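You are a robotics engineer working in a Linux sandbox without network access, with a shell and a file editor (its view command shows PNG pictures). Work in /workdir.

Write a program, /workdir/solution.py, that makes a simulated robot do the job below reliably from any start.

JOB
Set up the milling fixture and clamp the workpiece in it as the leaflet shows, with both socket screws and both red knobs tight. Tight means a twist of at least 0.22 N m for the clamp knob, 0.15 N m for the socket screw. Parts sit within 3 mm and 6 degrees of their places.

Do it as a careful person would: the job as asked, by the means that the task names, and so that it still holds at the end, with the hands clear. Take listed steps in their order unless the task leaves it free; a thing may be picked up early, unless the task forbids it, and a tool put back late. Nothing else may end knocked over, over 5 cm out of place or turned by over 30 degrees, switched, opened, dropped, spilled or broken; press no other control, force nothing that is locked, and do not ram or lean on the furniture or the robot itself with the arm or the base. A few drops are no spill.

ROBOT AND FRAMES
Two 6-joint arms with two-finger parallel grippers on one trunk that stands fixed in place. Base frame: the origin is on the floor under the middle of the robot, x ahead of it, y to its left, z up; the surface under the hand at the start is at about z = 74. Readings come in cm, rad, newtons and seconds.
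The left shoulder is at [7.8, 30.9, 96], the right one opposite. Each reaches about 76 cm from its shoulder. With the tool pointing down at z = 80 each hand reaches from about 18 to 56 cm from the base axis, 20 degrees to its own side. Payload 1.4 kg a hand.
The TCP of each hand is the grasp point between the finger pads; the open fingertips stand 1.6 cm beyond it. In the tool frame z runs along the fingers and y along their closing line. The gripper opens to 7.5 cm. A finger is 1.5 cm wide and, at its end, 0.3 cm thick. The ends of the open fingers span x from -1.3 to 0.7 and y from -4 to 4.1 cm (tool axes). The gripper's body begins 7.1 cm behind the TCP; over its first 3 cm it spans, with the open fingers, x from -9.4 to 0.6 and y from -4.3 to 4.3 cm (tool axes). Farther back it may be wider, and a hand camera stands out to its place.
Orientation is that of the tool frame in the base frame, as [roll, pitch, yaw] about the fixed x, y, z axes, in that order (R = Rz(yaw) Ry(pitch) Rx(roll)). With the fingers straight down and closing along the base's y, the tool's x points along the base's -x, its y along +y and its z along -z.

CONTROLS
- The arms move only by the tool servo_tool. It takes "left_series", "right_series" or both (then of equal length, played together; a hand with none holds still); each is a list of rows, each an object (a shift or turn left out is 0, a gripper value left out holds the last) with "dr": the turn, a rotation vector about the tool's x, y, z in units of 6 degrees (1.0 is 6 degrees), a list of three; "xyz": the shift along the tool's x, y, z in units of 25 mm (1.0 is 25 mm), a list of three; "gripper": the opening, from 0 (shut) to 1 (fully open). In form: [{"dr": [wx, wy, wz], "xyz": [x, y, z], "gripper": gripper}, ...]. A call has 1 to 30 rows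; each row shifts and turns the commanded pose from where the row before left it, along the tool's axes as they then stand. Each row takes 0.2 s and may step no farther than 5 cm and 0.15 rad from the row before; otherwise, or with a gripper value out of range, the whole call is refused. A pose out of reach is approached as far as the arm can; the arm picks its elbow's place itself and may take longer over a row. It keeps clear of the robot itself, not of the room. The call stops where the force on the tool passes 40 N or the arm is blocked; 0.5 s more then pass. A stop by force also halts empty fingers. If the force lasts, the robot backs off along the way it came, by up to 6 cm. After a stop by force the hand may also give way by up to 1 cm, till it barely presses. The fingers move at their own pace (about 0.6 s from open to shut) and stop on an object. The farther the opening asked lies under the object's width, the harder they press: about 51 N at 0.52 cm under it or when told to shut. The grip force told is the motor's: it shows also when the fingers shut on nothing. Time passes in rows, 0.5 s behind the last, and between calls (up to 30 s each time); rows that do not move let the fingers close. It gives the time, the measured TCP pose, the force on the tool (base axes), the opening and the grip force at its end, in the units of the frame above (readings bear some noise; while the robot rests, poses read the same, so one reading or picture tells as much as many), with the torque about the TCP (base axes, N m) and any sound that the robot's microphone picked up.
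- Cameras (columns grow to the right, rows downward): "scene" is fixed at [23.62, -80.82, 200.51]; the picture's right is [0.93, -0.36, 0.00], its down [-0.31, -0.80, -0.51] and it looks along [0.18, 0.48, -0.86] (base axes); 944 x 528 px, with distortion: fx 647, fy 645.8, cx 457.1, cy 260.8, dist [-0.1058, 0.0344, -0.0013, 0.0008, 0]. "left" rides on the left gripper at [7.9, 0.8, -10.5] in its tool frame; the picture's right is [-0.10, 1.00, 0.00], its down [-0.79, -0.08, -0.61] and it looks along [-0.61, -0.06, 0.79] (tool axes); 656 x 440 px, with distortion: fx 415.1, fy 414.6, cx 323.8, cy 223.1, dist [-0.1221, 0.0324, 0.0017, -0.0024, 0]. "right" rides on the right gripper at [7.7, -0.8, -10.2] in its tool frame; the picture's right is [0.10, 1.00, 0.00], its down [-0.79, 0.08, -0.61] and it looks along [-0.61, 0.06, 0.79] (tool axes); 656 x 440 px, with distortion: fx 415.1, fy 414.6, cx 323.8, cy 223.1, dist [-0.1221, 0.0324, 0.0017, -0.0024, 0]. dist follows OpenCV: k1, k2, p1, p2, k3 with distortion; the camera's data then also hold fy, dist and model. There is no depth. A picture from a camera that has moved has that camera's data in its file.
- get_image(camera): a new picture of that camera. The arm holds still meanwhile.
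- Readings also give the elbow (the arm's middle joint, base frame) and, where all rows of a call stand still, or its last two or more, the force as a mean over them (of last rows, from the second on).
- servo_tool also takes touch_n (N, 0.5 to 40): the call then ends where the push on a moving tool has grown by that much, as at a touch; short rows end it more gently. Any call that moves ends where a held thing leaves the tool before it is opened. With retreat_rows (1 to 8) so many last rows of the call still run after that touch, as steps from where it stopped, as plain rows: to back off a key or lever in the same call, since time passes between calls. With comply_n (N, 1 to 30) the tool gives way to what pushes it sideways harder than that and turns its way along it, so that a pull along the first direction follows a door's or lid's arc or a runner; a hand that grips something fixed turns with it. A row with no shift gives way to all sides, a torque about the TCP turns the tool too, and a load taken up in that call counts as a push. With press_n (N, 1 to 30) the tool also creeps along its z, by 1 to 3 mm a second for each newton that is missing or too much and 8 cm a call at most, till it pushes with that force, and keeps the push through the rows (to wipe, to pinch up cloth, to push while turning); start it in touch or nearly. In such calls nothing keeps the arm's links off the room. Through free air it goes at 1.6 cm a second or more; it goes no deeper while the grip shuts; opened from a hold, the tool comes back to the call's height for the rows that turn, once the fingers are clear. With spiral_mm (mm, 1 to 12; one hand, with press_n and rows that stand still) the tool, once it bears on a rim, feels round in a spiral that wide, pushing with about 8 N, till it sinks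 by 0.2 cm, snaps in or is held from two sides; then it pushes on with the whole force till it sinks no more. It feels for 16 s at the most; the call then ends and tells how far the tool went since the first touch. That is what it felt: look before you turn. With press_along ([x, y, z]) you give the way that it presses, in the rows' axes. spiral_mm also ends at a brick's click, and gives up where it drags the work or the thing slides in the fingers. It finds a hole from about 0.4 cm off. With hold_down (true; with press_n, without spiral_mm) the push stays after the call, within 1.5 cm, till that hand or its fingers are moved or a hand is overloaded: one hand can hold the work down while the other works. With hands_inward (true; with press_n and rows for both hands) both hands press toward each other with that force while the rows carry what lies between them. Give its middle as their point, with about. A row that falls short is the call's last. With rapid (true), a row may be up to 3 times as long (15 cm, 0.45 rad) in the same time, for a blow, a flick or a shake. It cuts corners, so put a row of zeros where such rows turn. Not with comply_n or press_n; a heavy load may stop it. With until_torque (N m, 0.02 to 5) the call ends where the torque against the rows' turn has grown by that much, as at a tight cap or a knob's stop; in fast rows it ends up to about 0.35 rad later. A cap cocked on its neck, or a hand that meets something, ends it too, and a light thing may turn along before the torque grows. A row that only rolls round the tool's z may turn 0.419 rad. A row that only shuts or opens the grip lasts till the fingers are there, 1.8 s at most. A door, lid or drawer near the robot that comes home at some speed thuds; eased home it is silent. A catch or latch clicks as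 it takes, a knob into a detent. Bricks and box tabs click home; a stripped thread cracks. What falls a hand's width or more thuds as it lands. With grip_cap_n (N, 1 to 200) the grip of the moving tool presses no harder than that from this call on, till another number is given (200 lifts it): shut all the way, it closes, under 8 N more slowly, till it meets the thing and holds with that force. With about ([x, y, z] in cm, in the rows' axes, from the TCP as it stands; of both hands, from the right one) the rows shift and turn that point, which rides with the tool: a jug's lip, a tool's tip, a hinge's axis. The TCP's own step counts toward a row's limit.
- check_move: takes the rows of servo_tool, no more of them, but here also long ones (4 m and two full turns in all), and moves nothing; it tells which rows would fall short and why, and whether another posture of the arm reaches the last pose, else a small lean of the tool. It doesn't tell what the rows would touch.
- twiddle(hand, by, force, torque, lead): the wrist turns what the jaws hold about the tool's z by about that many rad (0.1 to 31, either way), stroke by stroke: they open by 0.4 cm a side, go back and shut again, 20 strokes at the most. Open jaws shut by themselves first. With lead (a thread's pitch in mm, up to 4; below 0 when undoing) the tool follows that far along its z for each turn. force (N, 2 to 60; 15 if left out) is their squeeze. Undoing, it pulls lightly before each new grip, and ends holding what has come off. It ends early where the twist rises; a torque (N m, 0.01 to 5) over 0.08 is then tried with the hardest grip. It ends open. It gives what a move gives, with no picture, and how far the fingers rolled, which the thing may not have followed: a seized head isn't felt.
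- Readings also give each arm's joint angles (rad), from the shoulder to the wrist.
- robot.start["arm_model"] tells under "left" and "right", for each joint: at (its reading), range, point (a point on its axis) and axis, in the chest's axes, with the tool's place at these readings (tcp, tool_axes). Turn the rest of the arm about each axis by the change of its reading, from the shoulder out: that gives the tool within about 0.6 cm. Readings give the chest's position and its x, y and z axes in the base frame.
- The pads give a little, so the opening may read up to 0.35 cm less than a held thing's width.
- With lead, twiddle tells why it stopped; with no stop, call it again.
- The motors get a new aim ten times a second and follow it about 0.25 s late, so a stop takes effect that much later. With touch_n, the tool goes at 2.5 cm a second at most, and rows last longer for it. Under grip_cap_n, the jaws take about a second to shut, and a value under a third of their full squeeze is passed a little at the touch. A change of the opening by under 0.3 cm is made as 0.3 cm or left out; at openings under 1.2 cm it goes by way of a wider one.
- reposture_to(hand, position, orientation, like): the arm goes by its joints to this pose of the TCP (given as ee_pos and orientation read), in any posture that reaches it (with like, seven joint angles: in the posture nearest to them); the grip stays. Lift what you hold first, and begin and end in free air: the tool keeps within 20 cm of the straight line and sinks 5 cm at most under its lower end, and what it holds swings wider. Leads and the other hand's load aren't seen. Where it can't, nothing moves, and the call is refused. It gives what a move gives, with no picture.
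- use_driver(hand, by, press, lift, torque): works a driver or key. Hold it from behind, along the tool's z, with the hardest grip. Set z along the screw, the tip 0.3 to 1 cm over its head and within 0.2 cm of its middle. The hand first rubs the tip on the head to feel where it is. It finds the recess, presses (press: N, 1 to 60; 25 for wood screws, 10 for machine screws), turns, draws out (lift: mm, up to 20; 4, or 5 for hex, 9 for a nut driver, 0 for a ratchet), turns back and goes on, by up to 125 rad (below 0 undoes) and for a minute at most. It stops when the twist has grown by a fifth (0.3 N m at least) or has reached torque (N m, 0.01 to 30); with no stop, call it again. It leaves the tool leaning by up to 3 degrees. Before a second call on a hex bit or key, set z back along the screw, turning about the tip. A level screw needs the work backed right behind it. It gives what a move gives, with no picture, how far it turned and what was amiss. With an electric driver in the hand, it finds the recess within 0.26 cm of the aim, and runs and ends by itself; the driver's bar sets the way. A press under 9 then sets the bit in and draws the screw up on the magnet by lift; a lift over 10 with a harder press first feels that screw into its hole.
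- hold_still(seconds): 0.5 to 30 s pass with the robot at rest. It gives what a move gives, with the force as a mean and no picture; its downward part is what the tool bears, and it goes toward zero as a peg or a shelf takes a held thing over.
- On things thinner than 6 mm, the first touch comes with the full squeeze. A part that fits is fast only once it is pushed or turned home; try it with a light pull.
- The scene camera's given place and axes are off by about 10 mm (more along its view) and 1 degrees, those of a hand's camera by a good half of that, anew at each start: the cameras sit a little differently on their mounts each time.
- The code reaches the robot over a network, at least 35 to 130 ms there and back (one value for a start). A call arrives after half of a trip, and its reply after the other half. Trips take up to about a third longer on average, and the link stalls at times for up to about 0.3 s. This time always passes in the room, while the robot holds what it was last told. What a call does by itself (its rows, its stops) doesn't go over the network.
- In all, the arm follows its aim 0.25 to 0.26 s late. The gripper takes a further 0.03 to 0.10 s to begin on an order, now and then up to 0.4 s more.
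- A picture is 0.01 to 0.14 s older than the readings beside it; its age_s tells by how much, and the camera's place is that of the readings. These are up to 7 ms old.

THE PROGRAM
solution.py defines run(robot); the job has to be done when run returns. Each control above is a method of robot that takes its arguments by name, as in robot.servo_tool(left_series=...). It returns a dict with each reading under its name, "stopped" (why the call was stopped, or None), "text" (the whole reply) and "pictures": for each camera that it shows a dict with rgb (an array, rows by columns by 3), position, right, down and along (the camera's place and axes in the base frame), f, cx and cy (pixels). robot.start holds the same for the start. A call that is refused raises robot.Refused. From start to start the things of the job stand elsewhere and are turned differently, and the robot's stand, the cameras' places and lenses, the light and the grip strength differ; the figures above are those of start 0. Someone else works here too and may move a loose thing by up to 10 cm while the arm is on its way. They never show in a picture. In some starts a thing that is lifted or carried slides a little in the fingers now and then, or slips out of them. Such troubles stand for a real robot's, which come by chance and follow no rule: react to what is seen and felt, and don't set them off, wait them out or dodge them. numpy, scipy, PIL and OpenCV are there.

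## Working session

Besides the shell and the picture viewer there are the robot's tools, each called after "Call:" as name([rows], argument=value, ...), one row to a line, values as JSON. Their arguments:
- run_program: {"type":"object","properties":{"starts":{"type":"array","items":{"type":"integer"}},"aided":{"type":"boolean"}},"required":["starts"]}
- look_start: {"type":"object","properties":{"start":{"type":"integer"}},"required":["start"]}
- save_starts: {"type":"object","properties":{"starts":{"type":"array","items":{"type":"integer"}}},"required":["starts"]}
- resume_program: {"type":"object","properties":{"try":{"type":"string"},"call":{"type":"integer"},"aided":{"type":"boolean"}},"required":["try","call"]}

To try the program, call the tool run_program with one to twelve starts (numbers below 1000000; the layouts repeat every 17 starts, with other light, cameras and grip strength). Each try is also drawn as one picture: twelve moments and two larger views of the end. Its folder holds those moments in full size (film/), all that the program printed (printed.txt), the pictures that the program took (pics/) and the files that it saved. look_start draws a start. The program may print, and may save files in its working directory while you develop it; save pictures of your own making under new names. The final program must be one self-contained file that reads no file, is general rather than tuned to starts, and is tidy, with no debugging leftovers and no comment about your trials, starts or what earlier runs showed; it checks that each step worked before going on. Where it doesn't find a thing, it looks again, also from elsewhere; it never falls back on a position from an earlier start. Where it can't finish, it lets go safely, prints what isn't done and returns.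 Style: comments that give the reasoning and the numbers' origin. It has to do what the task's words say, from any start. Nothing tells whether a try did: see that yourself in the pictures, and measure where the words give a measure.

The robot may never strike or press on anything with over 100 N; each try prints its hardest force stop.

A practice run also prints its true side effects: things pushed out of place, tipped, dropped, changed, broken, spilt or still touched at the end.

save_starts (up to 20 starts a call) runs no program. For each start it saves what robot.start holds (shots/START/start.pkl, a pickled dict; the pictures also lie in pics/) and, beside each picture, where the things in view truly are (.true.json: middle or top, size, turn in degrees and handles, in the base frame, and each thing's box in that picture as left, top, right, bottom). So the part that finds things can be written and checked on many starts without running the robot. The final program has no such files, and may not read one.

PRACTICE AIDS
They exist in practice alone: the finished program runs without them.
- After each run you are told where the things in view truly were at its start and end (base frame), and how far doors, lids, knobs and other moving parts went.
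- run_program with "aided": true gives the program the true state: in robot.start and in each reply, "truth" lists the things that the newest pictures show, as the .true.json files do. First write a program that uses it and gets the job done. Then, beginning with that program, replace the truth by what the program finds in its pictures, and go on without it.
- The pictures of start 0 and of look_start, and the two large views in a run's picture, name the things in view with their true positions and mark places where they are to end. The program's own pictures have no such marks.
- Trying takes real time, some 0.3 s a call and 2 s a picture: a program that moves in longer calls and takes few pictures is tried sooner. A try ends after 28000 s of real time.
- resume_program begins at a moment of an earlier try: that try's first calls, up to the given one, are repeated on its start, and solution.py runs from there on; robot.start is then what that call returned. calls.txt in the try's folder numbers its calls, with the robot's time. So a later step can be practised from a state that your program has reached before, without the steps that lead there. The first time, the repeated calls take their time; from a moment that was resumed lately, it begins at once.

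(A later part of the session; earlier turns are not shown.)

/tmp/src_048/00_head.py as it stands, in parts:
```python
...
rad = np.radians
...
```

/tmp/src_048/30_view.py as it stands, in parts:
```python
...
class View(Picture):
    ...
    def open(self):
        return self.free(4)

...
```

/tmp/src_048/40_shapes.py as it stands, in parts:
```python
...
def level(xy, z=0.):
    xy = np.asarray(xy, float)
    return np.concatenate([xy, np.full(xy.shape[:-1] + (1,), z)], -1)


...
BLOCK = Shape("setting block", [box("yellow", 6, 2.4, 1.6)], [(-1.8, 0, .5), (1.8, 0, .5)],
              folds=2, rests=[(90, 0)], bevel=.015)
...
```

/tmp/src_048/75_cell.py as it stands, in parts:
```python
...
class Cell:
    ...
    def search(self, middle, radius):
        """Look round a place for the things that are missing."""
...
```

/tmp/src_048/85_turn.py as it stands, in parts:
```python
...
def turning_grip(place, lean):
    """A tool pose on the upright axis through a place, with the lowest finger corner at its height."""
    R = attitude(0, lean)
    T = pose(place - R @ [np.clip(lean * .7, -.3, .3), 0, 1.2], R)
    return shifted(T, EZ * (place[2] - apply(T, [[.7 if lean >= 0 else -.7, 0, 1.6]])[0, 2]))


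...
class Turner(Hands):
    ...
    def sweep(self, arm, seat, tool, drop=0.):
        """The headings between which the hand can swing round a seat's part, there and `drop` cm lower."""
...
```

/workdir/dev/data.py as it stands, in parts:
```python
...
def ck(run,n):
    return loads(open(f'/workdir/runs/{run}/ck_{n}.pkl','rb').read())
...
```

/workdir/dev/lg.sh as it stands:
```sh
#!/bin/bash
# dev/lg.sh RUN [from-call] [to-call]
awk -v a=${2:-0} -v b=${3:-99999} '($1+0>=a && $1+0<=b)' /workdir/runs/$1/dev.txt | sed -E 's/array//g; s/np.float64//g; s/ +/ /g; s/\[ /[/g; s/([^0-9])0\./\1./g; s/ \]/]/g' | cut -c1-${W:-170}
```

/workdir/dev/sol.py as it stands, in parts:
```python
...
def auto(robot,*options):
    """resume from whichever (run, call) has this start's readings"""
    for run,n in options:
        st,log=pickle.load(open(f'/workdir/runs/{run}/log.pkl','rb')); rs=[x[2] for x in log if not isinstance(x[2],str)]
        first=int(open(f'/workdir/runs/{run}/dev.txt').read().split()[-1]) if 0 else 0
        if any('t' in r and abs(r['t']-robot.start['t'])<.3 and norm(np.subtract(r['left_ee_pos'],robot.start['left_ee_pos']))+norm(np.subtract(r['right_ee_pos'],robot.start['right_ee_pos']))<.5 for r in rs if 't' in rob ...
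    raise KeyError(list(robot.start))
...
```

Call:
run_program(starts=[110,111,112,113,114,115,116,117,118], aided=true)

```text
start 110: the program ran to its end; ended at 2863 s after 1568 calls; force stops 0; side effects: none; picture: runs/048_start110/film.png
truly, at the start (base frame, cm): rest button middle [65.7, 5.4, 75.2], turned -114.0 degrees; rest button middle [66.8, 0.8, 75.2], turned 175.0 degrees; shoulder pin middle [32.9, -8.3, 75.9], turned 162.0 degrees; shoulder pin middle [30.7, 6.9, 75.9], turned -138.0 degrees; heel post middle [43.4, 1.3, 76.1], turned 155.0 degrees; heel post middle [57.8, 25.3, 76.1], turned 129.0 degrees; tooling ball middle [37.3, -6.5, 76.1], turned -36.0 degrees; aluminum workpiece middle [53.5, 16.4, 74.9], turned -64.0 degrees; strap clamp middle [35.5, -43.4, 74.6], turned 48.0 degrees; thick washer middle [55.5, -65.4, 74.4], turned -26.0 degrees; strap clamp middle [65.6, -28.4, 74.6], turned -110.0 degrees; thick washer middle [33.7, -35.4, 74.4], turned -56.0 degrees; setting block middle [47.0, -37.1, 74.8], turned 58.0 degrees; clamp knob middle [39.1, -31.3, 75.2], turned 174.0 degrees; clamp knob middle [37.5, -63.5, 75.2], turned 82.0 degrees; socket screw middle [30.3, -30.8, 74.5], turned -149.0 degrees
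truly, at the end (base frame, cm): rest button middle [45.2, -11.2, 76.0], turned -117.0 degrees; shoulder pin middle [48.2, -11.2, 76.7], turned -165.0 degrees; heel post middle [46.7, -4.2, 76.9], turned -160.0 degrees; heel post middle [46.7, -25.8, 76.9], turned -147.0 degrees; tooling ball middle [53.3, -20.8, 76.9], turned -111.0 degrees; aluminum workpiece middle [46.7, -15.0, 78.1], turned -90.0 degrees; strap clamp middle [46.7, -7.0, 79.6], turned 89.0 degrees; thick washer middle [46.7, -22.8, 80.6], turned -42.0 degrees; strap clamp middle [46.6, -22.9, 79.6], turned -90.0 degrees; thick washer middle [46.7, -7.2, 80.6], turned -87.0 degrees; setting block middle [53.3, -10.3, 76.8], turned 88.0 degrees; clamp knob middle [46.7, -22.8, 82.2], turned 79.0 degrees; clamp knob middle [46.7, -7.2, 82.2], turned 97.0 degrees; socket screw middle [53.3, -8.6, 76.9], turned -126.0 degrees; socket screw middle [53.3, -12.2, 76.9], turned 84.0 degrees; yellow hex key middle [57.8, -47.1, 79.5], turned 10.0 degrees
The fixture is set up and the workpiece is clamped.

start 111: the program ran to its end; ended at 3402 s after 1898 calls; force stops 0; side effects: none; picture: runs/048_start111/film.png
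truly, at the start (base frame, cm): rest button middle [44.1, 15.7, 75.2], turned -60.0 degrees; rest button middle [36.7, 0.1, 75.2], turned -71.0 degrees; shoulder pin middle [55.7, 22.1, 75.9], turned 135.0 degrees; shoulder pin middle [61.6, 10.7, 75.9], turned -131.0 degrees; heel post middle [36.9, 24.0, 76.1], turned 145.0 degrees; heel post middle [35.3, 30.4, 76.1], turned 138.0 degrees; tooling ball middle [35.8, 34.4, 76.1], turned -30.0 degrees; aluminum workpiece middle [66.5, 20.6, 74.9], turned 119.0 degrees; strap clamp middle [42.7, -20.5, 74.6], turned 158.0 degrees; thick washer middle [68.7, -11.8, 74.4], turned -102.0 degrees; strap clamp middle [38.2, 6.6, 74.6], turned -154.0 degrees; thick washer middle [49.3, -32.6, 74.4], turned -120.0 degrees; setting block middle [51.8, -20.1, 74.8], turned 166.0 degrees; clamp knob middle [36.4, -50.3, 75.2], turned 159.0 degrees; clamp knob middle [42.4, -11.6, 75.2], turned 87.0 degrees; socket screw middle [55.6, -53.5, 74.5], turned -103.0 degrees
truly, at the end (base frame, cm): shoulder pin middle [53.2, 3.8, 76.7], turned 89.0 degrees; heel post middle [51.7, 10.8, 76.9], turned 130.0 degrees; tooling ball middle [58.3, -5.8, 76.9], turned -135.0 degrees; aluminum workpiece middle [51.7, 0.0, 78.1], turned 90.0 degrees; strap clamp middle [51.8, -8.0, 79.6], turned -90.0 degrees; thick washer middle [51.7, -7.7, 80.6], turned -88.0 degrees; strap clamp middle [51.7, 8.0, 79.6], turned 90.0 degrees; thick washer middle [51.7, 7.8, 80.6], turned -30.0 degrees; setting block middle [58.2, 4.5, 76.8], turned 90.0 degrees; clamp knob middle [51.7, -7.8, 82.2], turned -141.0 degrees; clamp knob middle [51.7, 7.8, 82.2], turned 100.0 degrees; socket screw middle [58.3, 6.4, 76.9], turned 61.0 degrees; socket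 screw middle [58.3, 2.8, 76.9], turned 90.0 degrees; plug block middle [45.0, 30.0, 75.0], turned -90.0 degrees
The fixture is set up and the workpiece is clamped.

start 112: the program ran to its end; ended at 3723 s after 2063 calls; force stops 0; side effects: none; picture: runs/048_start112/film.png
truly, at the start (base frame, cm): rest button middle [38.0, 21.3, 75.9], turned 88.0 degrees; rest button middle [59.8, -3.3, 75.2], turned 57.0 degrees; shoulder pin middle [37.5, 38.8, 75.9], turned -43.0 degrees; shoulder pin middle [29.5, 30.7, 75.9], turned -140.0 degrees; heel post middle [40.1, 43.8, 76.1], turned -101.0 degrees; heel post middle [62.4, 13.1, 76.1], turned 163.0 degrees; tooling ball middle [32.6, -2.6, 76.1], turned 100.0 degrees; aluminum workpiece middle [63.7, 27.1, 74.9], turned 124.0 degrees; strap clamp middle [38.1, -33.1, 74.6], turned -174.0 degrees; thick washer middle [33.3, -24.2, 74.4], turned 122.0 degrees; strap clamp middle [31.1, -12.6, 74.6], turned -105.0 degrees; thick washer middle [42.2, -26.2, 74.4], turned -21.0 degrees; setting block middle [38.6, -47.3, 74.8], turned 154.0 degrees; clamp knob middle [44.6, -56.7, 75.2], turned -172.0 degrees; clamp knob middle [60.6, -20.5, 75.2], turned 158.0 degrees; socket screw middle [35.9, -12.0, 74.5], turned 165.0 degrees
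truly, at the end (base frame, cm): shoulder pin middle [48.2, -1.2, 76.7], turned -57.0 degrees; heel post middle [46.7, 5.8, 76.9], turned 95.0 degrees; heel post middle [46.7, -15.8, 76.9], turned 159.0 degrees; tooling ball middle [53.3, -10.8, 76.9], turned 23.0 degrees; aluminum workpiece middle [46.7, -5.0, 78.1], turned 89.0 degrees; strap clamp middle [46.7, -12.9, 79.6], turned -90.0 degrees; thick washer middle [46.7, -12.7, 80.6], turned -166.0 degrees; strap clamp middle [46.7, 3.1, 79.6], turned 90.0 degrees; thick washer middle [46.7, 2.8, 80.6], turned -35.0 degrees; setting block middle [53.3, -0.3, 76.8], turned 90.0 degrees; clamp knob middle [46.7, 2.8, 82.2], turned -96.0 degrees; clamp knob middle [46.7, -12.8, 82.2], turned 88.0 degrees; socket screw middle [53.3, 1.4, 76.9], turned -135.0 degrees; socket screw middle [53.3, -2.2, 76.9], turned -87.0 degrees; yellow hex key middle [51.9, -42.8, 79.5], turned -20.0 degrees
The fixture is set up and the workpiece is clamped.

start 113: the program ran to its end; ended at 3012 s after 1612 calls; force stops 0; side effects: none; picture: runs/048_start113/film.png
truly, at the start (base frame, cm): rest button middle [52.2, 49.7, 75.2], turned -152.0 degrees; rest button middle [29.8, 37.1, 75.2], turned 149.0 degrees; shoulder pin middle [46.2, 27.9, 76.7], turned -120.0 degrees; shoulder pin middle [47.9, 54.4, 75.9], turned 139.0 degrees; heel post middle [32.7, 7.2, 76.1], turned -118.0 degrees; heel post middle [55.7, 41.0, 76.1], turned -139.0 degrees; tooling ball middle [34.1, 11.7, 76.1], turned 87.0 degrees; aluminum workpiece middle [54.9, 31.5, 74.9], turned 93.0 degrees; strap clamp middle [37.4, -42.7, 74.6], turned -67.0 degrees; thick washer middle [36.5, -29.4, 74.4], turned 83.0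 degrees; strap clamp middle [33.0, -2.1, 74.6], turned 0.0 degrees; thick washer middle [33.2, -33.9, 74.4], turned -126.0 degrees; setting block middle [61.5, 10.5, 74.8], turned 37.0 degrees; clamp knob middle [41.3, -14.5, 75.2], turned -65.0 degrees; clamp knob middle [47.8, -35.3, 75.2], turned 16.0 degrees; socket screw middle [64.8, -13.9, 74.5], turned -86.0 degrees
truly, at the end (base frame, cm): shoulder pin middle [48.2, 8.8, 76.7], turned 64.0 degrees; heel post middle [46.7, -5.8, 76.9], turned 115.0 degrees; tooling ball middle [53.3, -0.8, 76.9], turned 57.0 degrees; aluminum workpiece middle [46.7, 5.0, 78.1], turned -90.0 degrees; strap clamp middle [46.6, -2.9, 79.6], turned -91.0 degrees; thick washer middle [46.7, 12.8, 80.6], turned -174.0 degrees; strap clamp middle [46.7, 13.1, 79.6], turned 90.0 degrees; thick washer middle [46.7, -2.8, 80.6], turned -158.0 degrees; setting block middle [53.2, 9.6, 76.8], turned 90.0 degrees; clamp knob middle [46.7, 12.8, 82.2], turned -27.0 degrees; clamp knob middle [46.7, -2.8, 82.2], turned 83.0 degrees; socket screw middle [53.3, 11.4, 76.9], turned 23.0 degrees; socket screw middle [53.3, 7.8, 76.9], turned 148.0 degrees; plug block middle [41.5, 32.8, 75.0], turned -96.0 degrees
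The fixture is set up and the workpiece is clamped.

start 114: the program ran to its end; ended at 4234 s after 2396 calls; force stops 1, the hardest at 40 N; side effects: none; picture: runs/048_start114/film.png
truly, at the start (base frame, cm): rest button middle [37.7, 4.6, 75.2], turned 160.0 degrees; rest button middle [52.5, 7.6, 74.8], turned -33.0 degrees; shoulder pin middle [35.8, 8.0, 75.9], turned -180.0 degrees; shoulder pin middle [43.1, -10.4, 75.9], turned -14.0 degrees; heel post middle [52.9, 11.4, 76.1], turned 94.0 degrees; heel post middle [37.4, 24.8, 76.1], turned 36.0 degrees; tooling ball middle [62.9, 17.5, 76.1], turned -143.0 degrees; aluminum workpiece middle [78.4, 12.0, 74.9], turned 80.0 degrees; strap clamp middle [39.9, -42.3, 74.6], turned 20.0 degrees; thick washer middle [48.3, -53.7, 74.4], turned 51.0 degrees; strap clamp middle [55.3, -54.5, 74.6], turned 79.0 degrees; thick washer middle [37.3, -6.3, 74.4], turned -15.0 degrees; setting block middle [46.7, -31.7, 74.8], turned -35.0 degrees; clamp knob middle [48.0, -38.7, 75.2], turned 44.0 degrees; clamp knob middle [68.0, -23.5, 75.2], turned 145.0 degrees; socket screw middle [56.2, -28.6, 74.5], turned 83.0 degrees
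truly, at the end (base frame, cm): rest button middle [50.2, -6.2, 76.0], turned 131.0 degrees; shoulder pin middle [53.2, -6.2, 76.7], turned 16.0 degrees; heel post middle [51.7, 0.8, 76.9], turned 18.0 degrees; heel post middle [51.7, -20.8, 76.9], turned 33.0 degrees; tooling ball middle [58.3, -15.8, 76.9], turned 173.0 degrees; aluminum workpiece middle [51.7, -10.0, 78.1], turned 90.0 degrees; strap clamp middle [51.8, -2.0, 79.6], turned 89.0 degrees; thick washer middle [51.7, -17.8, 80.6], turned 95.0 degrees; strap clamp middle [51.6, -18.0, 79.6], turned -90.0 degrees; thick washer middle [51.8, -2.2, 80.6], turned -76.0 degrees; setting block middle [58.4, -5.4, 76.8], turned -90.0 degrees; clamp knob middle [51.7, -2.2, 82.2], turned 50.0 degrees; clamp knob middle [51.7, -17.8, 82.2], turned 88.0 degrees; socket screw middle [58.3, -3.6, 76.9], turned -121.0 degrees; socket screw middle [58.3, -7.2, 76.9], turned 148.0 degrees
The fixture is set up and the workpiece is clamped.

start 115: the program ran to its end; ended at 2629 s after 1373 calls; force stops 0; side effects: none; picture: runs/048_start115/film.png
truly, at the start (base frame, cm): rest button middle [43.4, 16.3, 75.2], turned 148.0 degrees; rest button middle [25.1, 14.8, 75.2], turned 128.0 degrees; shoulder pin middle [35.9, 40.2, 75.9], turned -1.0 degrees; shoulder pin middle [33.3, 12.4, 75.9], turned 75.0 degrees; heel post middle [51.5, 2.0, 76.1], turned -6.0 degrees; heel post middle [27.8, -7.0, 76.1], turned 19.0 degrees; tooling ball middle [27.2, 25.4, 76.1], turned -2.0 degrees; aluminum workpiece middle [47.4, 28.1, 74.9], turned -148.0 degrees; strap clamp middle [35.0, -53.4, 74.6], turned -72.0 degrees; thick washer middle [38.4, -26.9, 74.4], turned 156.0 degrees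; strap clamp middle [26.9, 3.9, 74.6], turned 60.0 degrees; thick washer middle [34.4, -22.1, 74.4], turned -20.0 degrees; setting block middle [55.5, -20.3, 74.8], turned -100.0 degrees; clamp knob middle [41.4, -43.9, 75.2], turned -177.0 degrees; clamp knob middle [34.6, -43.8, 75.2], turned 28.0 degrees; socket screw middle [28.4, -20.7, 74.5], turned 170.0 degrees
truly, at the end (base frame, cm): shoulder pin middle [43.2, -1.2, 76.7], turned -16.0 degrees; heel post middle [41.7, -15.8, 76.9], turned 83.0 degrees; heel post middle [41.7, 5.8, 76.9], turned 18.0 degrees; tooling ball middle [48.3, -10.8, 76.9], turned 41.0 degrees; aluminum workpiece middle [41.7, -5.0, 78.1], turned 90.0 degrees; strap clamp middle [41.7, -13.0, 79.6], turned -91.0 degrees; thick washer middle [41.7, 2.8, 80.6], turned -100.0 degrees; strap clamp middle [41.7, 3.0, 79.6], turned 89.0 degrees; thick washer middle [41.7, -12.8, 80.6], turned 73.0 degrees; setting block middle [48.3, -0.3, 76.8], turned -94.0 degrees; clamp knob middle [41.7, 2.8, 82.2], turned -156.0 degrees; clamp knob middle [41.7, -12.8, 82.2], turned 93.0 degrees; socket screw middle [48.3, 1.4, 76.9], turned 54.0 degrees; socket screw middle [48.3, -2.2, 76.9], turned -83.0 degrees; yellow hex key middle [50.6, -44.1, 79.5], turned 7.0 degrees; plug block middle [35.0, 25.0, 75.0], turned -90.0 degrees
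The fixture is set up and the workpiece is clamped.

start 116: the program ran to its end; ended at 3736 s after 2160 calls; force stops 0; side effects: none; picture: runs/048_start116/film.png
truly, at the start (base frame, cm): rest button middle [55.7, 19.4, 75.2], turned -25.0 degrees; rest button middle [40.8, 3.4, 75.2], turned 159.0 degrees; shoulder pin middle [36.8, 4.9, 75.9], turned 180.0 degrees; shoulder pin middle [72.2, -3.0, 75.9], turned -116.0 degrees; heel post middle [42.3, -11.5, 76.1], turned -60.0 degrees; heel post middle [66.9, 23.1, 76.1], turned 36.0 degrees; tooling ball middle [67.0, -8.9, 76.1], turned 107.0 degrees; aluminum workpiece middle [58.7, 13.2, 74.9], turned -172.0 degrees; strap clamp middle [42.7, -34.8, 74.6], turned -88.0 degrees; thick washer middle [36.5, -57.3, 74.4], turned -139.0 degrees; strap clamp middle [54.2, -58.8, 74.6], turned 29.0 degrees; thick washer middle [37.6, -15.8, 74.4], turned -159.0 degrees; setting block middle [42.5, -24.2, 74.8], turned -96.0 degrees; clamp knob middle [46.0, -49.9, 75.2], turned -90.0 degrees; clamp knob middle [54.7, -48.1, 75.2], turned -116.0 degrees; socket screw middle [50.7, -37.4, 74.5], turned -79.0 degrees
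truly, at the end (base frame, cm): rest button middle [50.2, -6.2, 76.0], turned 129.0 degrees; shoulder pin middle [53.2, -6.2, 76.7], turned 165.0 degrees; heel post middle [51.7, 0.8, 76.9], turned -105.0 degrees; heel post middle [51.7, -20.8, 76.9], turned 65.0 degrees; tooling ball middle [58.3, -15.8, 76.9], turned 107.0 degrees; aluminum workpiece middle [51.7, -10.0, 78.1], turned 90.0 degrees; strap clamp middle [51.7, -1.9, 79.6], turned 89.0 degrees; thick washer middle [51.8, -2.2, 80.6], turned -20.0 degrees; strap clamp middle [51.7, -17.9, 79.6], turned -91.0 degrees; thick washer middle [51.7, -17.8, 80.6], turned -117.0 degrees; setting block middle [58.2, -5.4, 76.8], turned -90.0 degrees; clamp knob middle [51.7, -2.2, 82.2], turned -26.0 degrees; clamp knob middle [51.7, -17.8, 82.2], turned -158.0 degrees; socket screw middle [58.3, -3.6, 76.9], turned -117.0 degrees; socket screw middle [58.3, -7.2, 76.9], turned -157.0 degrees
The fixture is set up and the workpiece is clamped.

start 117: the program ran to its end; ended at 2516 s after 1361 calls; force stops 0; side effects: none; picture: runs/048_start117/film.png
truly, at the start (base frame, cm): rest button middle [25.6, 9.9, 75.2], turned 80.0 degrees; rest button middle [30.4, 12.7, 75.2], turned 22.0 degrees; shoulder pin middle [62.1, 1.7, 75.9], turned 14.0 degrees; shoulder pin middle [49.6, 33.3, 75.9], turned -89.0 degrees; heel post middle [36.5, 47.5, 76.1], turned -119.0 degrees; heel post middle [50.5, 39.8, 76.1], turned -32.0 degrees; tooling ball middle [58.0, 0.5, 76.1], turned -88.0 degrees; aluminum workpiece middle [50.4, 23.4, 74.9], turned -116.0 degrees; strap clamp middle [34.7, -21.8, 74.6], turned 107.0 degrees; thick washer middle [40.1, -36.8, 74.4], turned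 -79.0 degrees; strap clamp middle [27.5, -3.3, 74.6], turned 150.0 degrees; thick washer middle [38.6, -49.1, 74.4], turned -43.0 degrees; setting block middle [62.5, -20.9, 74.8], turned 89.0 degrees; clamp knob middle [33.1, -31.1, 75.2], turned -118.0 degrees; clamp knob middle [27.7, -19.7, 75.2], turned 75.0 degrees; socket screw middle [27.7, -10.9, 74.5], turned 147.0 degrees
truly, at the end (base frame, cm): shoulder pin middle [43.2, 3.8, 76.7], turned -180.0 degrees; heel post middle [41.7, -10.8, 76.9], turned 61.0 degrees; tooling ball middle [48.3, -5.8, 76.9], turned -102.0 degrees; aluminum workpiece middle [41.7, 0.0, 78.1], turned 90.0 degrees; strap clamp middle [41.7, -8.1, 79.6], turned -90.0 degrees; thick washer middle [41.7, -7.9, 80.6], turned 25.0 degrees; strap clamp middle [41.7, 8.1, 79.6], turned 90.0 degrees; thick washer middle [41.7, 7.7, 80.6], turned 90.0 degrees; setting block middle [48.3, 4.7, 76.8], turned 87.0 degrees; clamp knob middle [41.7, -7.8, 82.2], turned -144.0 degrees; clamp knob middle [41.7, 7.8, 82.2], turned 99.0 degrees; socket screw middle [48.3, 6.4, 76.9], turned 76.0 degrees; socket screw middle [48.3, 2.8, 76.9], turned -70.0 degrees; plug block middle [35.0, 30.0, 75.0], turned -90.0 degrees; yellow hex key middle [52.0, -35.0, 79.5], turned 0.0 degrees
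The fixture is set up and the workpiece is clamped.

start 118: the program ran to its end; ended at 2720 s after 1532 calls; force stops 0; side effects: none; picture: runs/048_start118/film.png
truly, at the start (base frame, cm): rest button middle [38.7, 14.2, 75.2], turned 123.0 degrees; rest button middle [51.5, 36.0, 75.2], turned 13.0 degrees; shoulder pin middle [43.6, 43.1, 75.9], turned -9.0 degrees; shoulder pin middle [32.6, 5.9, 75.9], turned -66.0 degrees; heel post middle [58.5, 40.8, 76.1], turned -123.0 degrees; heel post middle [43.2, 47.7, 76.1], turned 165.0 degrees; tooling ball middle [60.4, -1.7, 76.1], turned 54.0 degrees; aluminum workpiece middle [62.6, 26.3, 74.9], turned 178.0 degrees; strap clamp middle [39.2, -47.3, 74.6], turned 161.0 degrees; thick washer middle [32.5, -14.7, 74.4], turned -131.0 degrees; strap clamp middle [46.4, -19.8, 74.6], turned 179.0 degrees; thick washer middle [66.6, 0.6, 74.4], turned 90.0 degrees; setting block middle [33.0, -3.0, 74.8], turned 70.0 degrees; clamp knob middle [47.0, -31.1, 75.2], turned -136.0 degrees; clamp knob middle [72.8, -26.0, 75.2], turned 21.0 degrees; socket screw middle [46.6, -41.2, 74.5], turned 160.0 degrees
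truly, at the end (base frame, cm): shoulder pin middle [48.2, 3.8, 76.7], turned -114.0 degrees; tooling ball middle [53.3, -5.8, 76.9], turned 57.0 degrees; aluminum workpiece middle [46.7, 0.0, 78.1], turned 90.0 degrees; strap clamp middle [46.6, -8.1, 79.6], turned -90.0 degrees; thick washer middle [46.7, 7.8, 80.6], turned -103.0 degrees; strap clamp middle [46.7, 7.9, 79.6], turned 90.0 degrees; setting block middle [53.3, 4.7, 76.8], turned 88.0 degrees; clamp knob middle [46.7, 7.8, 82.2], turned 164.0 degrees; clamp knob middle [46.7, -7.8, 82.2], turned -26.0 degrees; socket screw middle [53.3, 2.8, 76.9], turned -166.0 degrees; socket screw middle [53.3, 6.4, 76.9], turned 70.0 degrees; plug block middle [40.0, 30.0, 75.0], turned -90.0 degrees
The fixture is set up and the workpiece is clamped.
```

```bash
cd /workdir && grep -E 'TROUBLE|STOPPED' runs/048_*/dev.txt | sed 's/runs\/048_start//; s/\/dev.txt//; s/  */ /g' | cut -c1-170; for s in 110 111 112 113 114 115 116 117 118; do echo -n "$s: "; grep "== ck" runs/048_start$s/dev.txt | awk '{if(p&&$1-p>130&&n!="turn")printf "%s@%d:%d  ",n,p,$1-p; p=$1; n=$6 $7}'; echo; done
```

```text
110: 557 1039 STOPPED stopped in row 4 (right hand): the held thing left the tool; the commanded pose is now the measured one
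110: 701 1290 TROUBLE the rest button won't go in
110: 906 1650 STOPPED stopped in row 8 (right hand): the held thing left the tool; the commanded pose is now the measured one
110: 906 1650 TROUBLE the heel post slipped out of the fingers
111: 558 1028 STOPPED stopped in row 9 (left hand): the held thing left the tool; the commanded pose is now the measured one
111: 572 1050 STOPPED stopped in row 3 (left hand): the held thing left the tool; the commanded pose is now the measured one
111: 583 1068 STOPPED stopped in row 8 (left hand): the held thing left the tool; the commanded pose is now the measured one
111: 596 1089 STOPPED stopped in row 8 (left hand): the held thing left the tool; the commanded pose is now the measured one
111: 611 1115 STOPPED stopped in row 9 (left hand): the held thing left the tool; the commanded pose is now the measured one
111: 624 1138 STOPPED stopped in row 8 (left hand): the held thing left the tool; the commanded pose is now the measured one
111: 636 1160 STOPPED stopped in row 8 (left hand): the held thing left the tool; the commanded pose is now the measured one
111: 651 1185 STOPPED stopped in row 8 (left hand): the held thing left the tool; the commanded pose is now the measured one
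111: 655 1190 TROUBLE the socket screw isn't tight
111: 670 1217 STOPPED stopped in row 8 (left hand): the held thing left the tool; the commanded pose is now the measured one
111: 685 1240 STOPPED stopped in row 1 (left hand): the held thing left the tool; the commanded pose is now the measured one
111: 718 1288 STOPPED stopped in row 10 (left hand): the held thing left the tool; the commanded pose is now the measured one
111: 736 1318 STOPPED stopped in row 8 (left hand): the held thing left the tool; the commanded pose is now the measured one
111: 748 1341 STOPPED stopped in row 9 (left hand): the held thing left the tool; the commanded pose is now the measured one
111: 781 1397 STOPPED stopped in row 8 (left hand): the held thing left the tool; the commanded pose is now the measured one
111: 968 1736 STOPPED stopped in row 3 (left hand): the held thing left the tool; the commanded pose is now the measured one
112: 160 294 STOPPED stopped in row 7 (right hand): the held thing left the tool; the commanded pose is now the measured one
112: 160 294 TROUBLE the setting block slipped out of the fingers
112: 400 658 TROUBLE the hand doesn't settle over its aim
112: 567 936 TROUBLE a screw stands in the block [6.75 6.44 0. ] None
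112: 790 1323 STOPPED stopped in row 5 (left hand): the held thing left the tool; the commanded pose is now the measured one
112:1472 2615 STOPPED stopped in row 8 (left hand): the held thing left the tool; the commanded pose is now the measured one
112:1472 2615 TROUBLE the strap clamp slipped out of the fingers
113: 686 1263 STOPPED stopped in row 7 (left hand): the held thing left the tool; the commanded pose is now the measured one
114: 523 991 TROUBLE the socket screw is held askew
114: 682 1283 STOPPED stopped in row 14 (left hand): the force on the tool passed its limit at 40 N (the readings are from after the stop); the commanded pose is now the 
114:1352 2421 TROUBLE the rest button won't go in
115: 536 1056 STOPPED stopped in row 4 (right hand): the held thing left the tool; the commanded pose is now the measured one
115: 548 1074 STOPPED stopped in row 4 (right hand): the held thing left the tool; the commanded pose is now the measured one
116: 746 1247 STOPPED stopped in row 4 (right hand): the held thing left the tool; the commanded pose is now the measured one
116:1001 1671 STOPPED stopped in row 6 (right hand): the held thing left the tool; the commanded pose is now the measured one
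116:1024 1709 STOPPED stopped in row 6 (right hand): the held thing left the tool; the commanded pose is now the measured one
116:1060 1768 STOPPED stopped in row 6 (right hand): the held thing left the tool; the commanded pose is now the measured one
116:1073 1789 STOPPED stopped in row 6 (right hand): the held thing left the tool; the commanded pose is now the measured one
116:1094 1825 STOPPED stopped in row 9 (right hand): the held thing left the tool; the commanded pose is now the measured one
116:1118 1868 STOPPED stopped in row 6 (right hand): the held thing left the tool; the commanded pose is now the measured one
116:1130 1888 STOPPED stopped in row 6 (right hand): the held thing left the tool; the commanded pose is now the measured one
110: 
111: 
112: 
113: 
114: socketscrew@256:353  restbutton@1242:156  
115: 
116: settingblock@138:200  
117: 
118: 
```

```bash
cd /workdir && W=130 dev/lg.sh 048_start111 440 990; echo ----; W=130 dev/lg.sh 048_start116 700 1260; echo ---; W=150 dev/lg.sh 048_start114 660 720
```

```text
 447 823 stroke 1.7 o 1.21 [. -.02]
 458 846 stroke 2.1 o 1.21 [.01 .03]
 470 869 stroke 2.4 o 1.16 [.02 .02]
 485 896 stroke 2.8 o 1.16 [.05 .01]
 499 922 stroke 3.2 o 1.16 [.01 .01]
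 512 948 stroke 3.5 o 1.16 [.01 -.03 .03]
 528 976 stroke 3.9 o 1.17 [-.01 .04 .01]
 547 1006 stroke 4.3 o 1.04 [.02 .22 .12]
 558 1028 STOPPED stopped in row 9 (left hand): the held thing left the tool; the commanded pose is now the measured one
 558 1028 stroke 4.4 o .00 [.04]
 572 1050 STOPPED stopped in row 3 (left hand): the held thing left the tool; the commanded pose is now the measured one
 572 1050 stroke 4.5 o .00 [-.03]
 583 1068 STOPPED stopped in row 8 (left hand): the held thing left the tool; the commanded pose is now the measured one
 583 1068 stroke 4.5 o .00 []
 596 1089 STOPPED stopped in row 8 (left hand): the held thing left the tool; the commanded pose is now the measured one
 596 1089 stroke 4.7 o .00 [.1]
 611 1115 STOPPED stopped in row 9 (left hand): the held thing left the tool; the commanded pose is now the measured one
 611 1115 stroke 4.8 o .00 [.15]
 624 1138 STOPPED stopped in row 8 (left hand): the held thing left the tool; the commanded pose is now the measured one
 624 1138 stroke 4.9 o .00 [.11]
 636 1160 STOPPED stopped in row 8 (left hand): the held thing left the tool; the commanded pose is now the measured one
 636 1160 stroke 5.0 o .00 [.13]
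 651 1185 STOPPED stopped in row 8 (left hand): the held thing left the tool; the commanded pose is now the measured one
 651 1185 stroke 5.2 o .00 [.09]
 655 1190 TROUBLE the socket screw isn't tight
 656 1192 sweep socket screw left 132 lean 42
 670 1217 STOPPED stopped in row 8 (left hand): the held thing left the tool; the commanded pose is now the measured one
 670 1217 stroke 5.2 o .00 []
 685 1240 STOPPED stopped in row 1 (left hand): the held thing left the tool; the commanded pose is now the measured one
 718 1288 STOPPED stopped in row 10 (left hand): the held thing left the tool; the commanded pose is now the measured one
 718 1288 stroke 5.3 o .00 [.07]
 736 1318 STOPPED stopped in row 8 (left hand): the held thing left the tool; the commanded pose is now the measured one
 736 1318 stroke 5.4 o .00 [.1]
 748 1341 STOPPED stopped in row 9 (left hand): the held thing left the tool; the commanded pose is now the measured one
 748 1341 stroke 5.6 o .00 [.16]
 767 1372 stroke 5.9 o 1.04 [.11 .23 .12]
 781 1397 STOPPED stopped in row 8 (left hand): the held thing left the tool; the commanded pose is now the measured one
 781 1397 stroke 6.0 o .00 [.11]
 793 1421 stroke 6.4 o 1.04 [.08 .27 .11]
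 797 1426 == ck 797 turn
 797 1426 sweep socket screw left 108 lean 36
 812 1454 stroke .5 o 1.16 [-.]
 824 1477 stroke .8 o 1.16 [.03]
 836 1498 stroke 1.1 o 1.21 [-.01]
 849 1522 stroke 1.4 o 1.19 [.02]
 864 1548 stroke 1.7 o 1.16 [.]
 878 1573 stroke 2.0 o 1.16 [.02]
 890 1596 stroke 2.3 o 1.17 [.02]
 903 1619 stroke 2.6 o 1.19 [.02]
 918 1645 stroke 2.9 o 1.17 [.03]
 929 1666 stroke 3.2 o 1.16 [.03]
 943 1689 stroke 3.5 o 1.16 [.01 .01 .03]
 955 1712 stroke 3.8 o 1.16 [-.03 .02 .04]
 968 1736 STOPPED stopped in row 3 (left hand): the held thing left the tool; the commanded pose is now the measured one
 968 1736 stroke 4.0 o .00 [.04 .28]
 981 1760 stroke 4.3 o 1.17 [.22 .42 .26]
 985 1765 == ck 985 shoulder pin
 990 1777 sight shoulder pin left cost 2.9 r0 lean 30 q [.65 .65 .42] off [-.14 -.07 -.06] ERR[-.19 .09 -.01] y135 t0 #24
----
 707 1186 stroke 3.9 o 1.19 [.02 .03]
 722 1209 stroke 4.1 o 1.04 [.15 .19]
 735 1229 stroke 4.3 o 1.16 [.16 .14]
 746 1247 STOPPED stopped in row 4 (right hand): the held thing left the tool; the commanded pose is now the measured one
 746 1247 stroke 4.4 o .00 [.14]
 758 1265 stroke 4.6 o 1.16 [.19 .21]
 771 1286 stroke 4.8 o 1.04 [.22 .02]
 775 1291 == ck 775 turn
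 775 1291 sweep socket screw right 84 lean 42
 786 1311 stroke .3 o 1.16 [.02]
 800 1334 stroke .6 o 1.17 [-.04]
 815 1359 stroke .8 o 1.17 [.01]
 826 1378 stroke 1.0 o 1.16 [-.]
 836 1397 stroke 1.3 o 1.21 [-.01]
 847 1415 stroke 1.5 o 1.16 [.01]
 857 1433 stroke 1.7 o 1.16 [.03]
 869 1453 stroke 2.0 o 1.21 [.03]
 879 1471 stroke 2.2 o 1.16 [-.01]
 891 1491 stroke 2.4 o 1.17 [-.01]
 903 1511 stroke 2.7 o 1.17 [.02]
 914 1530 stroke 2.9 o 1.16 [-.03]
 926 1550 stroke 3.1 o 1.21 [.02]
 937 1568 stroke 3.4 o 1.16 [-.01 .02]
 948 1586 stroke 3.6 o 1.16 [-.03 .02]
 961 1606 stroke 3.8 o 1.19 [-.01 -.03]
 974 1628 stroke 4.1 o 1.19 [.18 .08]
 988 1650 stroke 4.3 o 1.19 [.18 .04]
1001 1671 STOPPED stopped in row 6 (right hand): the held thing left the tool; the commanded pose is now the measured one
1001 1671 stroke 4.4 o .00 [.17]
1013 1691 stroke 4.7 o 1.19 [.2 .14]
1024 1709 STOPPED stopped in row 6 (right hand): the held thing left the tool; the commanded pose is now the measured one
1024 1709 stroke 4.8 o .00 [-.07]
1037 1730 stroke 5.0 o 1.19 [.14 .18]
1048 1748 stroke 5.3 o 1.19 [.13 .13]
1060 1768 STOPPED stopped in row 6 (right hand): the held thing left the tool; the commanded pose is now the measured one
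1060 1768 stroke 5.4 o .00 [-.09]
1073 1789 STOPPED stopped in row 6 (right hand): the held thing left the tool; the commanded pose is now the measured one
1073 1789 stroke 5.5 o .00 [-.03]
1085 1809 stroke 5.7 o 1.19 [.18 .18]
1094 1825 STOPPED stopped in row 9 (right hand): the held thing left the tool; the commanded pose is now the measured one
1094 1825 stroke 5.7 o .00 []
1106 1848 stroke 6.0 o 1.21 [.18 .15]
1118 1868 STOPPED stopped in row 6 (right hand): the held thing left the tool; the commanded pose is now the measured one
1118 1868 stroke 6.1 o .00 [-.06]
1130 1888 STOPPED stopped in row 6 (right hand): the held thing left the tool; the commanded pose is now the measured one
1130 1888 stroke 6.2 o .00 [-.09]
1142 1908 stroke 6.5 o 1.19 [.15 .14]
1155 1929 stroke 6.7 o 1.21 [.19 .21]
1159 1934 == ck 1159 shoulder pin
1164 1945 sight shoulder pin right cost 2.9 r0 lean 30 q [.67 .67 .39] off [.25 .13 .12] ERR[.02 .13 .17] y180 t0 #22
1169 1954 grip miss [-.02 -.02 .06] opening 1.45
1175 1965 hand .76 [-.05 .05 1.59] reg 179 .76 [-.01 -.03 -.09] at [-.18 -.22 .95] ERR[.08 .01 .] y165 t1 #23
1179 1970 poise 4 [. -.05] [-.5 -.1 .] .92
1180 1972 probe [.03 .02 -.35] [.1 -.7 .5]
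1181 1976 probe [.05 .01 -.53] [.4 -.6 .9]
1182 1977 down [.07 -. .07] [-.4 -1. 3.9]
1184 1979 hand .74 [-.08 .05 -1.44] reg 0 .00 [-.01 -.03 -.09] at ERR[.04 .08 .] y165 t2 #24
1191 1987 check .69 [-.01 .02] .00 ERR[-.01 .02 .05] y165 t0 #25
1191 1987 == ck 1191 shoulder pin
1196 1999 sight shoulder pin right snatch 4.6 lean 60 q [.66 .66 .32] off [.2 .04 .01] ERR[.06 .04 .06] y-116 t0 #26
1202 2010 grip miss [.14 .08 .03] opening 1.45
1208 2021 hand .64 [-.19 -.14 -.58] reg 0 .00 [-. -. -.] at ERR[.08 -.01 .02] y-142 t3 #27
1211 2026 laid [.22 -.11 .13 -. -.01 -.01]
1220 2043 sight shoulder pin right cost 2.8 r0 lean 30 q [.7 .69 .42] off [-.01 -.08 .04] ERR[.09 .01 -.01] y-143 t0 #28
1224 2050 grip miss [.16 -.03 .08] opening 1.45
1230 2061 hand .76 [-.02 -.05 1.3] reg 378 .71 [-.02 -.07 -.09] at [-.3 -.15 1.06] ERR[.05 .07 .01] y-127 t1 #29
1237 2071 poise 7 [.03 -.01] [.3 .4 .1] 1.25
1239 2072 hand .84 [.02 -.04 -.1] reg 366 .68 [-.04 -.05 -.05] at [.44 .23 1.18] ERR[.09 -.01 .03] y-127 t3 #30
1240 2074 poise 1 [-.03 -.03] [.3 .2 -.1] 1.31
1241 2076 probe [.05 . -.6] [-.1 .7 -.1]
1242 2078 down [.07 -.01 .09] [-2.6 -.6 5.8]
1244 2080 hand .83 [-.04 .05 -.25] reg 0 .00 [-.04 -.05 -.05] at ERR[.11 .03 .02] y-127 t1 #31
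1251 2088 check .78 [-. -.] .00 ERR[-. -. .05] y-127 t0 #32
1251 2088 == ck 1251 rest button
1256 2099 sight rest button right cost 2.9 r0 lean 30 q [.73 .73 .45] off [.27 .29 -.05] ERR[.09 .2 -.05] y159 t0 #33
---
 669 1260 stroke .5 o 1.15 [.01]
 682 1283 STOPPED stopped in row 14 (left hand): the force on the tool passed its limit at 40 N (the readings are from after the stop); the commanded 
 682 1283 stroke .5 o 1.18 []
 695 1304 stroke .7 o 1.15 [.02]
 706 1325 stroke 1.0 o 1.19 [.02]
 718 1345 stroke 1.2 o 1.18 [.04]
```

```bash
cd /workdir && W=140 dev/lg.sh 048_start112 370 680
```

```text
 373 608 == ck 373 turn
 373 608 sweep socket screw left 120 lean 36
 400 658 TROUBLE the hand doesn't settle over its aim
 405 665 block .91 [.09 .02] 1.00 ERR[-.02 -.08 .08] y90 t0 #20
 435 717 survey 
 564 911 survey asher:.65[-4.5 -21.3]
 567 936 block .87 [.08 .01] 1.00 ERR[-.03 -.09 .1] y90 t0 #21
 567 936 TROUBLE a screw stands in the block [6.75 6.44 .] None
 572 947 sight socket screw left cost 2.9 r0 lean 30 q [.67 .61 .59] off [-.23 . -.02] ERR[-.08 .04 .08] y-132 t0 #22
 577 956 grip miss [.21 -.28 .21] opening 1.17
 583 965 hand .58 [-.07 .04 -1.77] reg 136 .80 [.17 .12 -.04] at [.07 .05 1.86] ERR[.03 .06 .06] y-132 t1 #23
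 589 972 poise 6 [-. .06] [-.6 -. -.1] 1.47
 590 975 probe [-.23 .22 .53] [-1.9 1.2 .2] S[-.3 .1 .5]t3 B[-.1 .1 -.]y5t0
 592 976 hand .00 [. . .] reg 145 .75 [.02 .04 -.04] at [-.43 .13 -1.06] ERR[-.1 .03 .14] y-132 t3 #24
 594 980 stair 1 [-.02 .05 -.03] [-2.7 .5 1.4] S[-. . -.1]t0 B[.1 . -.]y1t0
 596 981 hand .00 [. . .] reg 151 .77 [.01 .01 -.02] at [-.08 .01 -1.62] ERR[-.07 .01 .08] y-129 t0 #25
 600 987 let go S[-. . -.1]t0 B[.1 . -.]y1t0
 602 988 check .68 [. -.01] .00 ERR[. -.01 -.] y-129 t0 #26
 606 993 block .86 [.06 -.01] 1.00 ERR[-.05 -.01 .05] y91 t0 #27
 606 993 sweep socket screw left 132 lean 42
 620 1015 pull -.09 -.01 [5.2 -5.2 -5.7] True
 622 1020 stroke .2 o 1.17 [.02]
 634 1043 stroke .6 o 1.19 [. -.02]
 648 1068 stroke 1.0 o 1.19 [-.02 .04]
 660 1091 stroke 1.3 o 1.21 [-.01 -.]
 672 1114 stroke 1.7 o 1.17 [-.01 -.01]
```

```bash
cd /workdir && cat > dev/t68.py <<'EOF'
import glob,re,collections,numpy as np
R=[]
for d in sorted(glob.glob('runs/04[1-8]_*')):
    try: L=open(d+'/dev.txt').read().split('\n')
    except: continue
    cur=None
    for l in L:
        m=re.search(r'sweep (socket screw|clamp knob) (\w+) (\d+) lean (\d+)',l)
        if m: cur=dict(run=d[5:].replace('_start','/'),kind=m.group(1),side=m.group(2),ang=int(m.group(3)),lean=int(m.group(4)),tw=[],slip=0,n=0,turns=0); R.append(cur)
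        m=re.search(r'stroke ([\d.]+) o ([\d.]+) \[(.*?)\]',l)
        if m and cur:
            cur['tw']+=[float(x) for x in m.group(3).split()]; cur['slip']+=float(m.group(2))<.5; cur['n']+=1; cur['turns']=float(m.group(1))
G=collections.defaultdict(list)
for r in R:
    if r['turns']>3: G[r['kind'],r['lean'],r['side']].append(r)
for k in sorted(G):
    v=G[k]; print(k,len(v),'angle %.0f'%np.median([r['ang'] for r in v]),'slips',sorted(r['slip'] for r in v)[::-1][:8],'max twist',np.percentile([max(r['tw']) for r in v],[0,25,50,100]).round(2),'turns',np.percentile([r['turns'] for r in v],[0,50,100]))
EOF
python3 dev/t68.py; cat > dev/t69.py <<'EOF'
from data import *
for run,n,k in (('048_start111',797,1),('048_start116',775,2),('048_start112',373,1),('048_start117',None,1)):
    if n is None:
        import glob,re
        n=int([l.split()[0] for l in open(f'runs/{run}/dev.txt') if 'turn' in l and '== ck' in l][0])
    c=ck(run,n)
    for seat in c.seats[1:3]:
      for arm in c.arms:
        out=[]
        for lean in rad(np.arange(-24,43,6)):
            a,b=c.sweep(arm,seat,turning_grip(level(seat.T[:2,3],BLOCK.height+.2),lean),0); out.append('%3.0f'%np.degrees(a-b))
        print(run[-3:],seat.T[:2,3],arm.side[0],' '.join(out))
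EOF
python3 dev/t69.py
```

```text
('clamp knob', 0, 'left') 5 angle 234 slips [0, 0, 0, 0, 0] max twist [0.42 0.44 0.45 0.47] turns [6.  6.  6.1]
('clamp knob', 0, 'right') 5 angle 234 slips [0, 0, 0, 0, 0] max twist [0.36 0.4  0.4  0.45] turns [5.9 6.  6. ]
('clamp knob', 6, 'left') 6 angle 228 slips [0, 0, 0, 0, 0, 0] max twist [0.34 0.37 0.39 0.52] turns [6. 6. 6.]
('clamp knob', 6, 'right') 30 angle 228 slips [0, 0, 0, 0, 0, 0, 0, 0] max twist [0.33 0.36 0.38 0.59] turns [5.9 6.  6.1]
('clamp knob', 12, 'left') 8 angle 222 slips [0, 0, 0, 0, 0, 0, 0, 0] max twist [0.33 0.38 0.46 0.55] turns [5.9 6.  6. ]
('clamp knob', 12, 'right') 13 angle 222 slips [0, 0, 0, 0, 0, 0, 0, 0] max twist [0.34 0.44 0.45 0.52] turns [5.9 6.  6. ]
('clamp knob', 18, 'right') 1 angle 144 slips [0] max twist [0.52 0.52 0.52 0.52] turns [6.1 6.1 6.1]
('clamp knob', 24, 'right') 2 angle 153 slips [0, 0] max twist [0.35 0.37 0.39 0.43] turns [6. 6. 6.]
('clamp knob', 36, 'right') 4 angle 126 slips [0, 0, 0, 0] max twist [0.38 0.44 0.46 0.59] turns [6.   6.05 6.1 ]
('clamp knob', 42, 'left') 1 angle 132 slips [0] max twist [0.53 0.53 0.53 0.53] turns [6.1 6.1 6.1]
('clamp knob', 42, 'right') 3 angle 132 slips [0, 0, 0] max twist [0.37 0.4  0.44 0.47] turns [6.  6.  6.1]
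('socket screw', 6, 'left') 3 angle 222 slips [0, 0, 0] max twist [0.43 0.44 0.45 0.46] turns [4.8 4.8 4.9]
('socket screw', 6, 'right') 8 angle 225 slips [1, 1, 0, 0, 0, 0, 0, 0] max twist [0.23 0.27 0.29 0.39] turns [4.2  4.25 4.8 ]
('socket screw', 12, 'left') 9 angle 210 slips [1, 1, 0, 0, 0, 0, 0, 0] max twist [0.2  0.23 0.26 0.41] turns [4.1 4.5 4.8]
('socket screw', 12, 'right') 10 angle 222 slips [2, 2, 1, 1, 0, 0, 0, 0] max twist [0.21 0.26 0.29 0.44] turns [4.2 4.8 5.1]
('socket screw', 18, 'left') 4 angle 150 slips [1, 1, 0, 0] max twist [0.21 0.25 0.29 0.44] turns [4.  4.4 5.1]
('socket screw', 24, 'left') 4 angle 156 slips [1, 1, 0, 0] max twist [0.23 0.25 0.28 0.3 ] turns [4.2  4.35 4.5 ]
('socket screw', 24, 'right') 1 angle 144 slips [4] max twist [0.22 0.22 0.22 0.22] turns [4.3 4.3 4.3]
('socket screw', 30, 'left') 5 angle 144 slips [1, 1, 0, 0, 0] max twist [0.23 0.27 0.27 0.47] turns [4.1 4.5 4.9]
('socket screw', 30, 'right') 4 angle 120 slips [6, 1, 0, 0] max twist [0.22 0.23 0.29 0.38] turns [4.2  4.65 4.9 ]
('socket screw', 36, 'left') 6 angle 126 slips [8, 5, 3, 1, 0, 0] max twist [0.2  0.22 0.24 0.42] turns [4.1 4.4 5. ]
('socket screw', 42, 'left') 16 angle 114 slips [8, 8, 7, 6, 5, 5, 4, 1] max twist [0.22 0.27 0.33 0.41] turns [4.  4.5 6.4]
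('socket screw', 42, 'right') 13 angle 78 slips [7, 2, 1, 1, 1, 1, 1, 1] max twist [0.21 0.24 0.29 0.42] turns [4.1 4.4 6.7]
111 [6.6 6.4] r   0   0   0   0   0   0   0   0   0   0   0  36
111 [6.6 6.4] l   6   0   0   0   0   0   0   0  78 108 120 132
111 [6.6 2.8] r   0   0   0   0   0   0   0   0   0   0  36  54
111 [6.6 2.8] l   0   0   0   0   0   0   0   0   0  84 108 114
116 [6.6 6.4] r   0   0   0   0   0   0   0   0   0  42  66  72
116 [6.6 6.4] l   0   0   0   0   0   0   0   0   0   0  54  78
116 [6.6 2.8] r   0   0   0   0   0   0   0   0   0  72  72  84
116 [6.6 2.8] l   0   0   0   0   0   0   0   0   0   0   0  60
112 [6.6 6.4] r   0   0   0   0   0   0   0   0   0  78  72  72
112 [6.6 6.4] l   6   0   0   0   0   0   0   0  72 108 120 126
112 [6.6 2.8] r   6   0   0   0   0   0   0   0  84 108  78  84
112 [6.6 2.8] l   0   0   0   0   0   0   0   0   0  72 102 114
117 [6.6 6.4] r   0   0   0   0   0   0   0   0  96 120  78  72
117 [6.6 6.4] l  36  36  36  42  54 228 222 216 204 192 174 168
117 [6.6 2.8] r  18  18  18   6   0   0   0 114 138 150  84  84
117 [6.6 2.8] l   0  24  24  30  24  30 198 174 174 168 162 162
```

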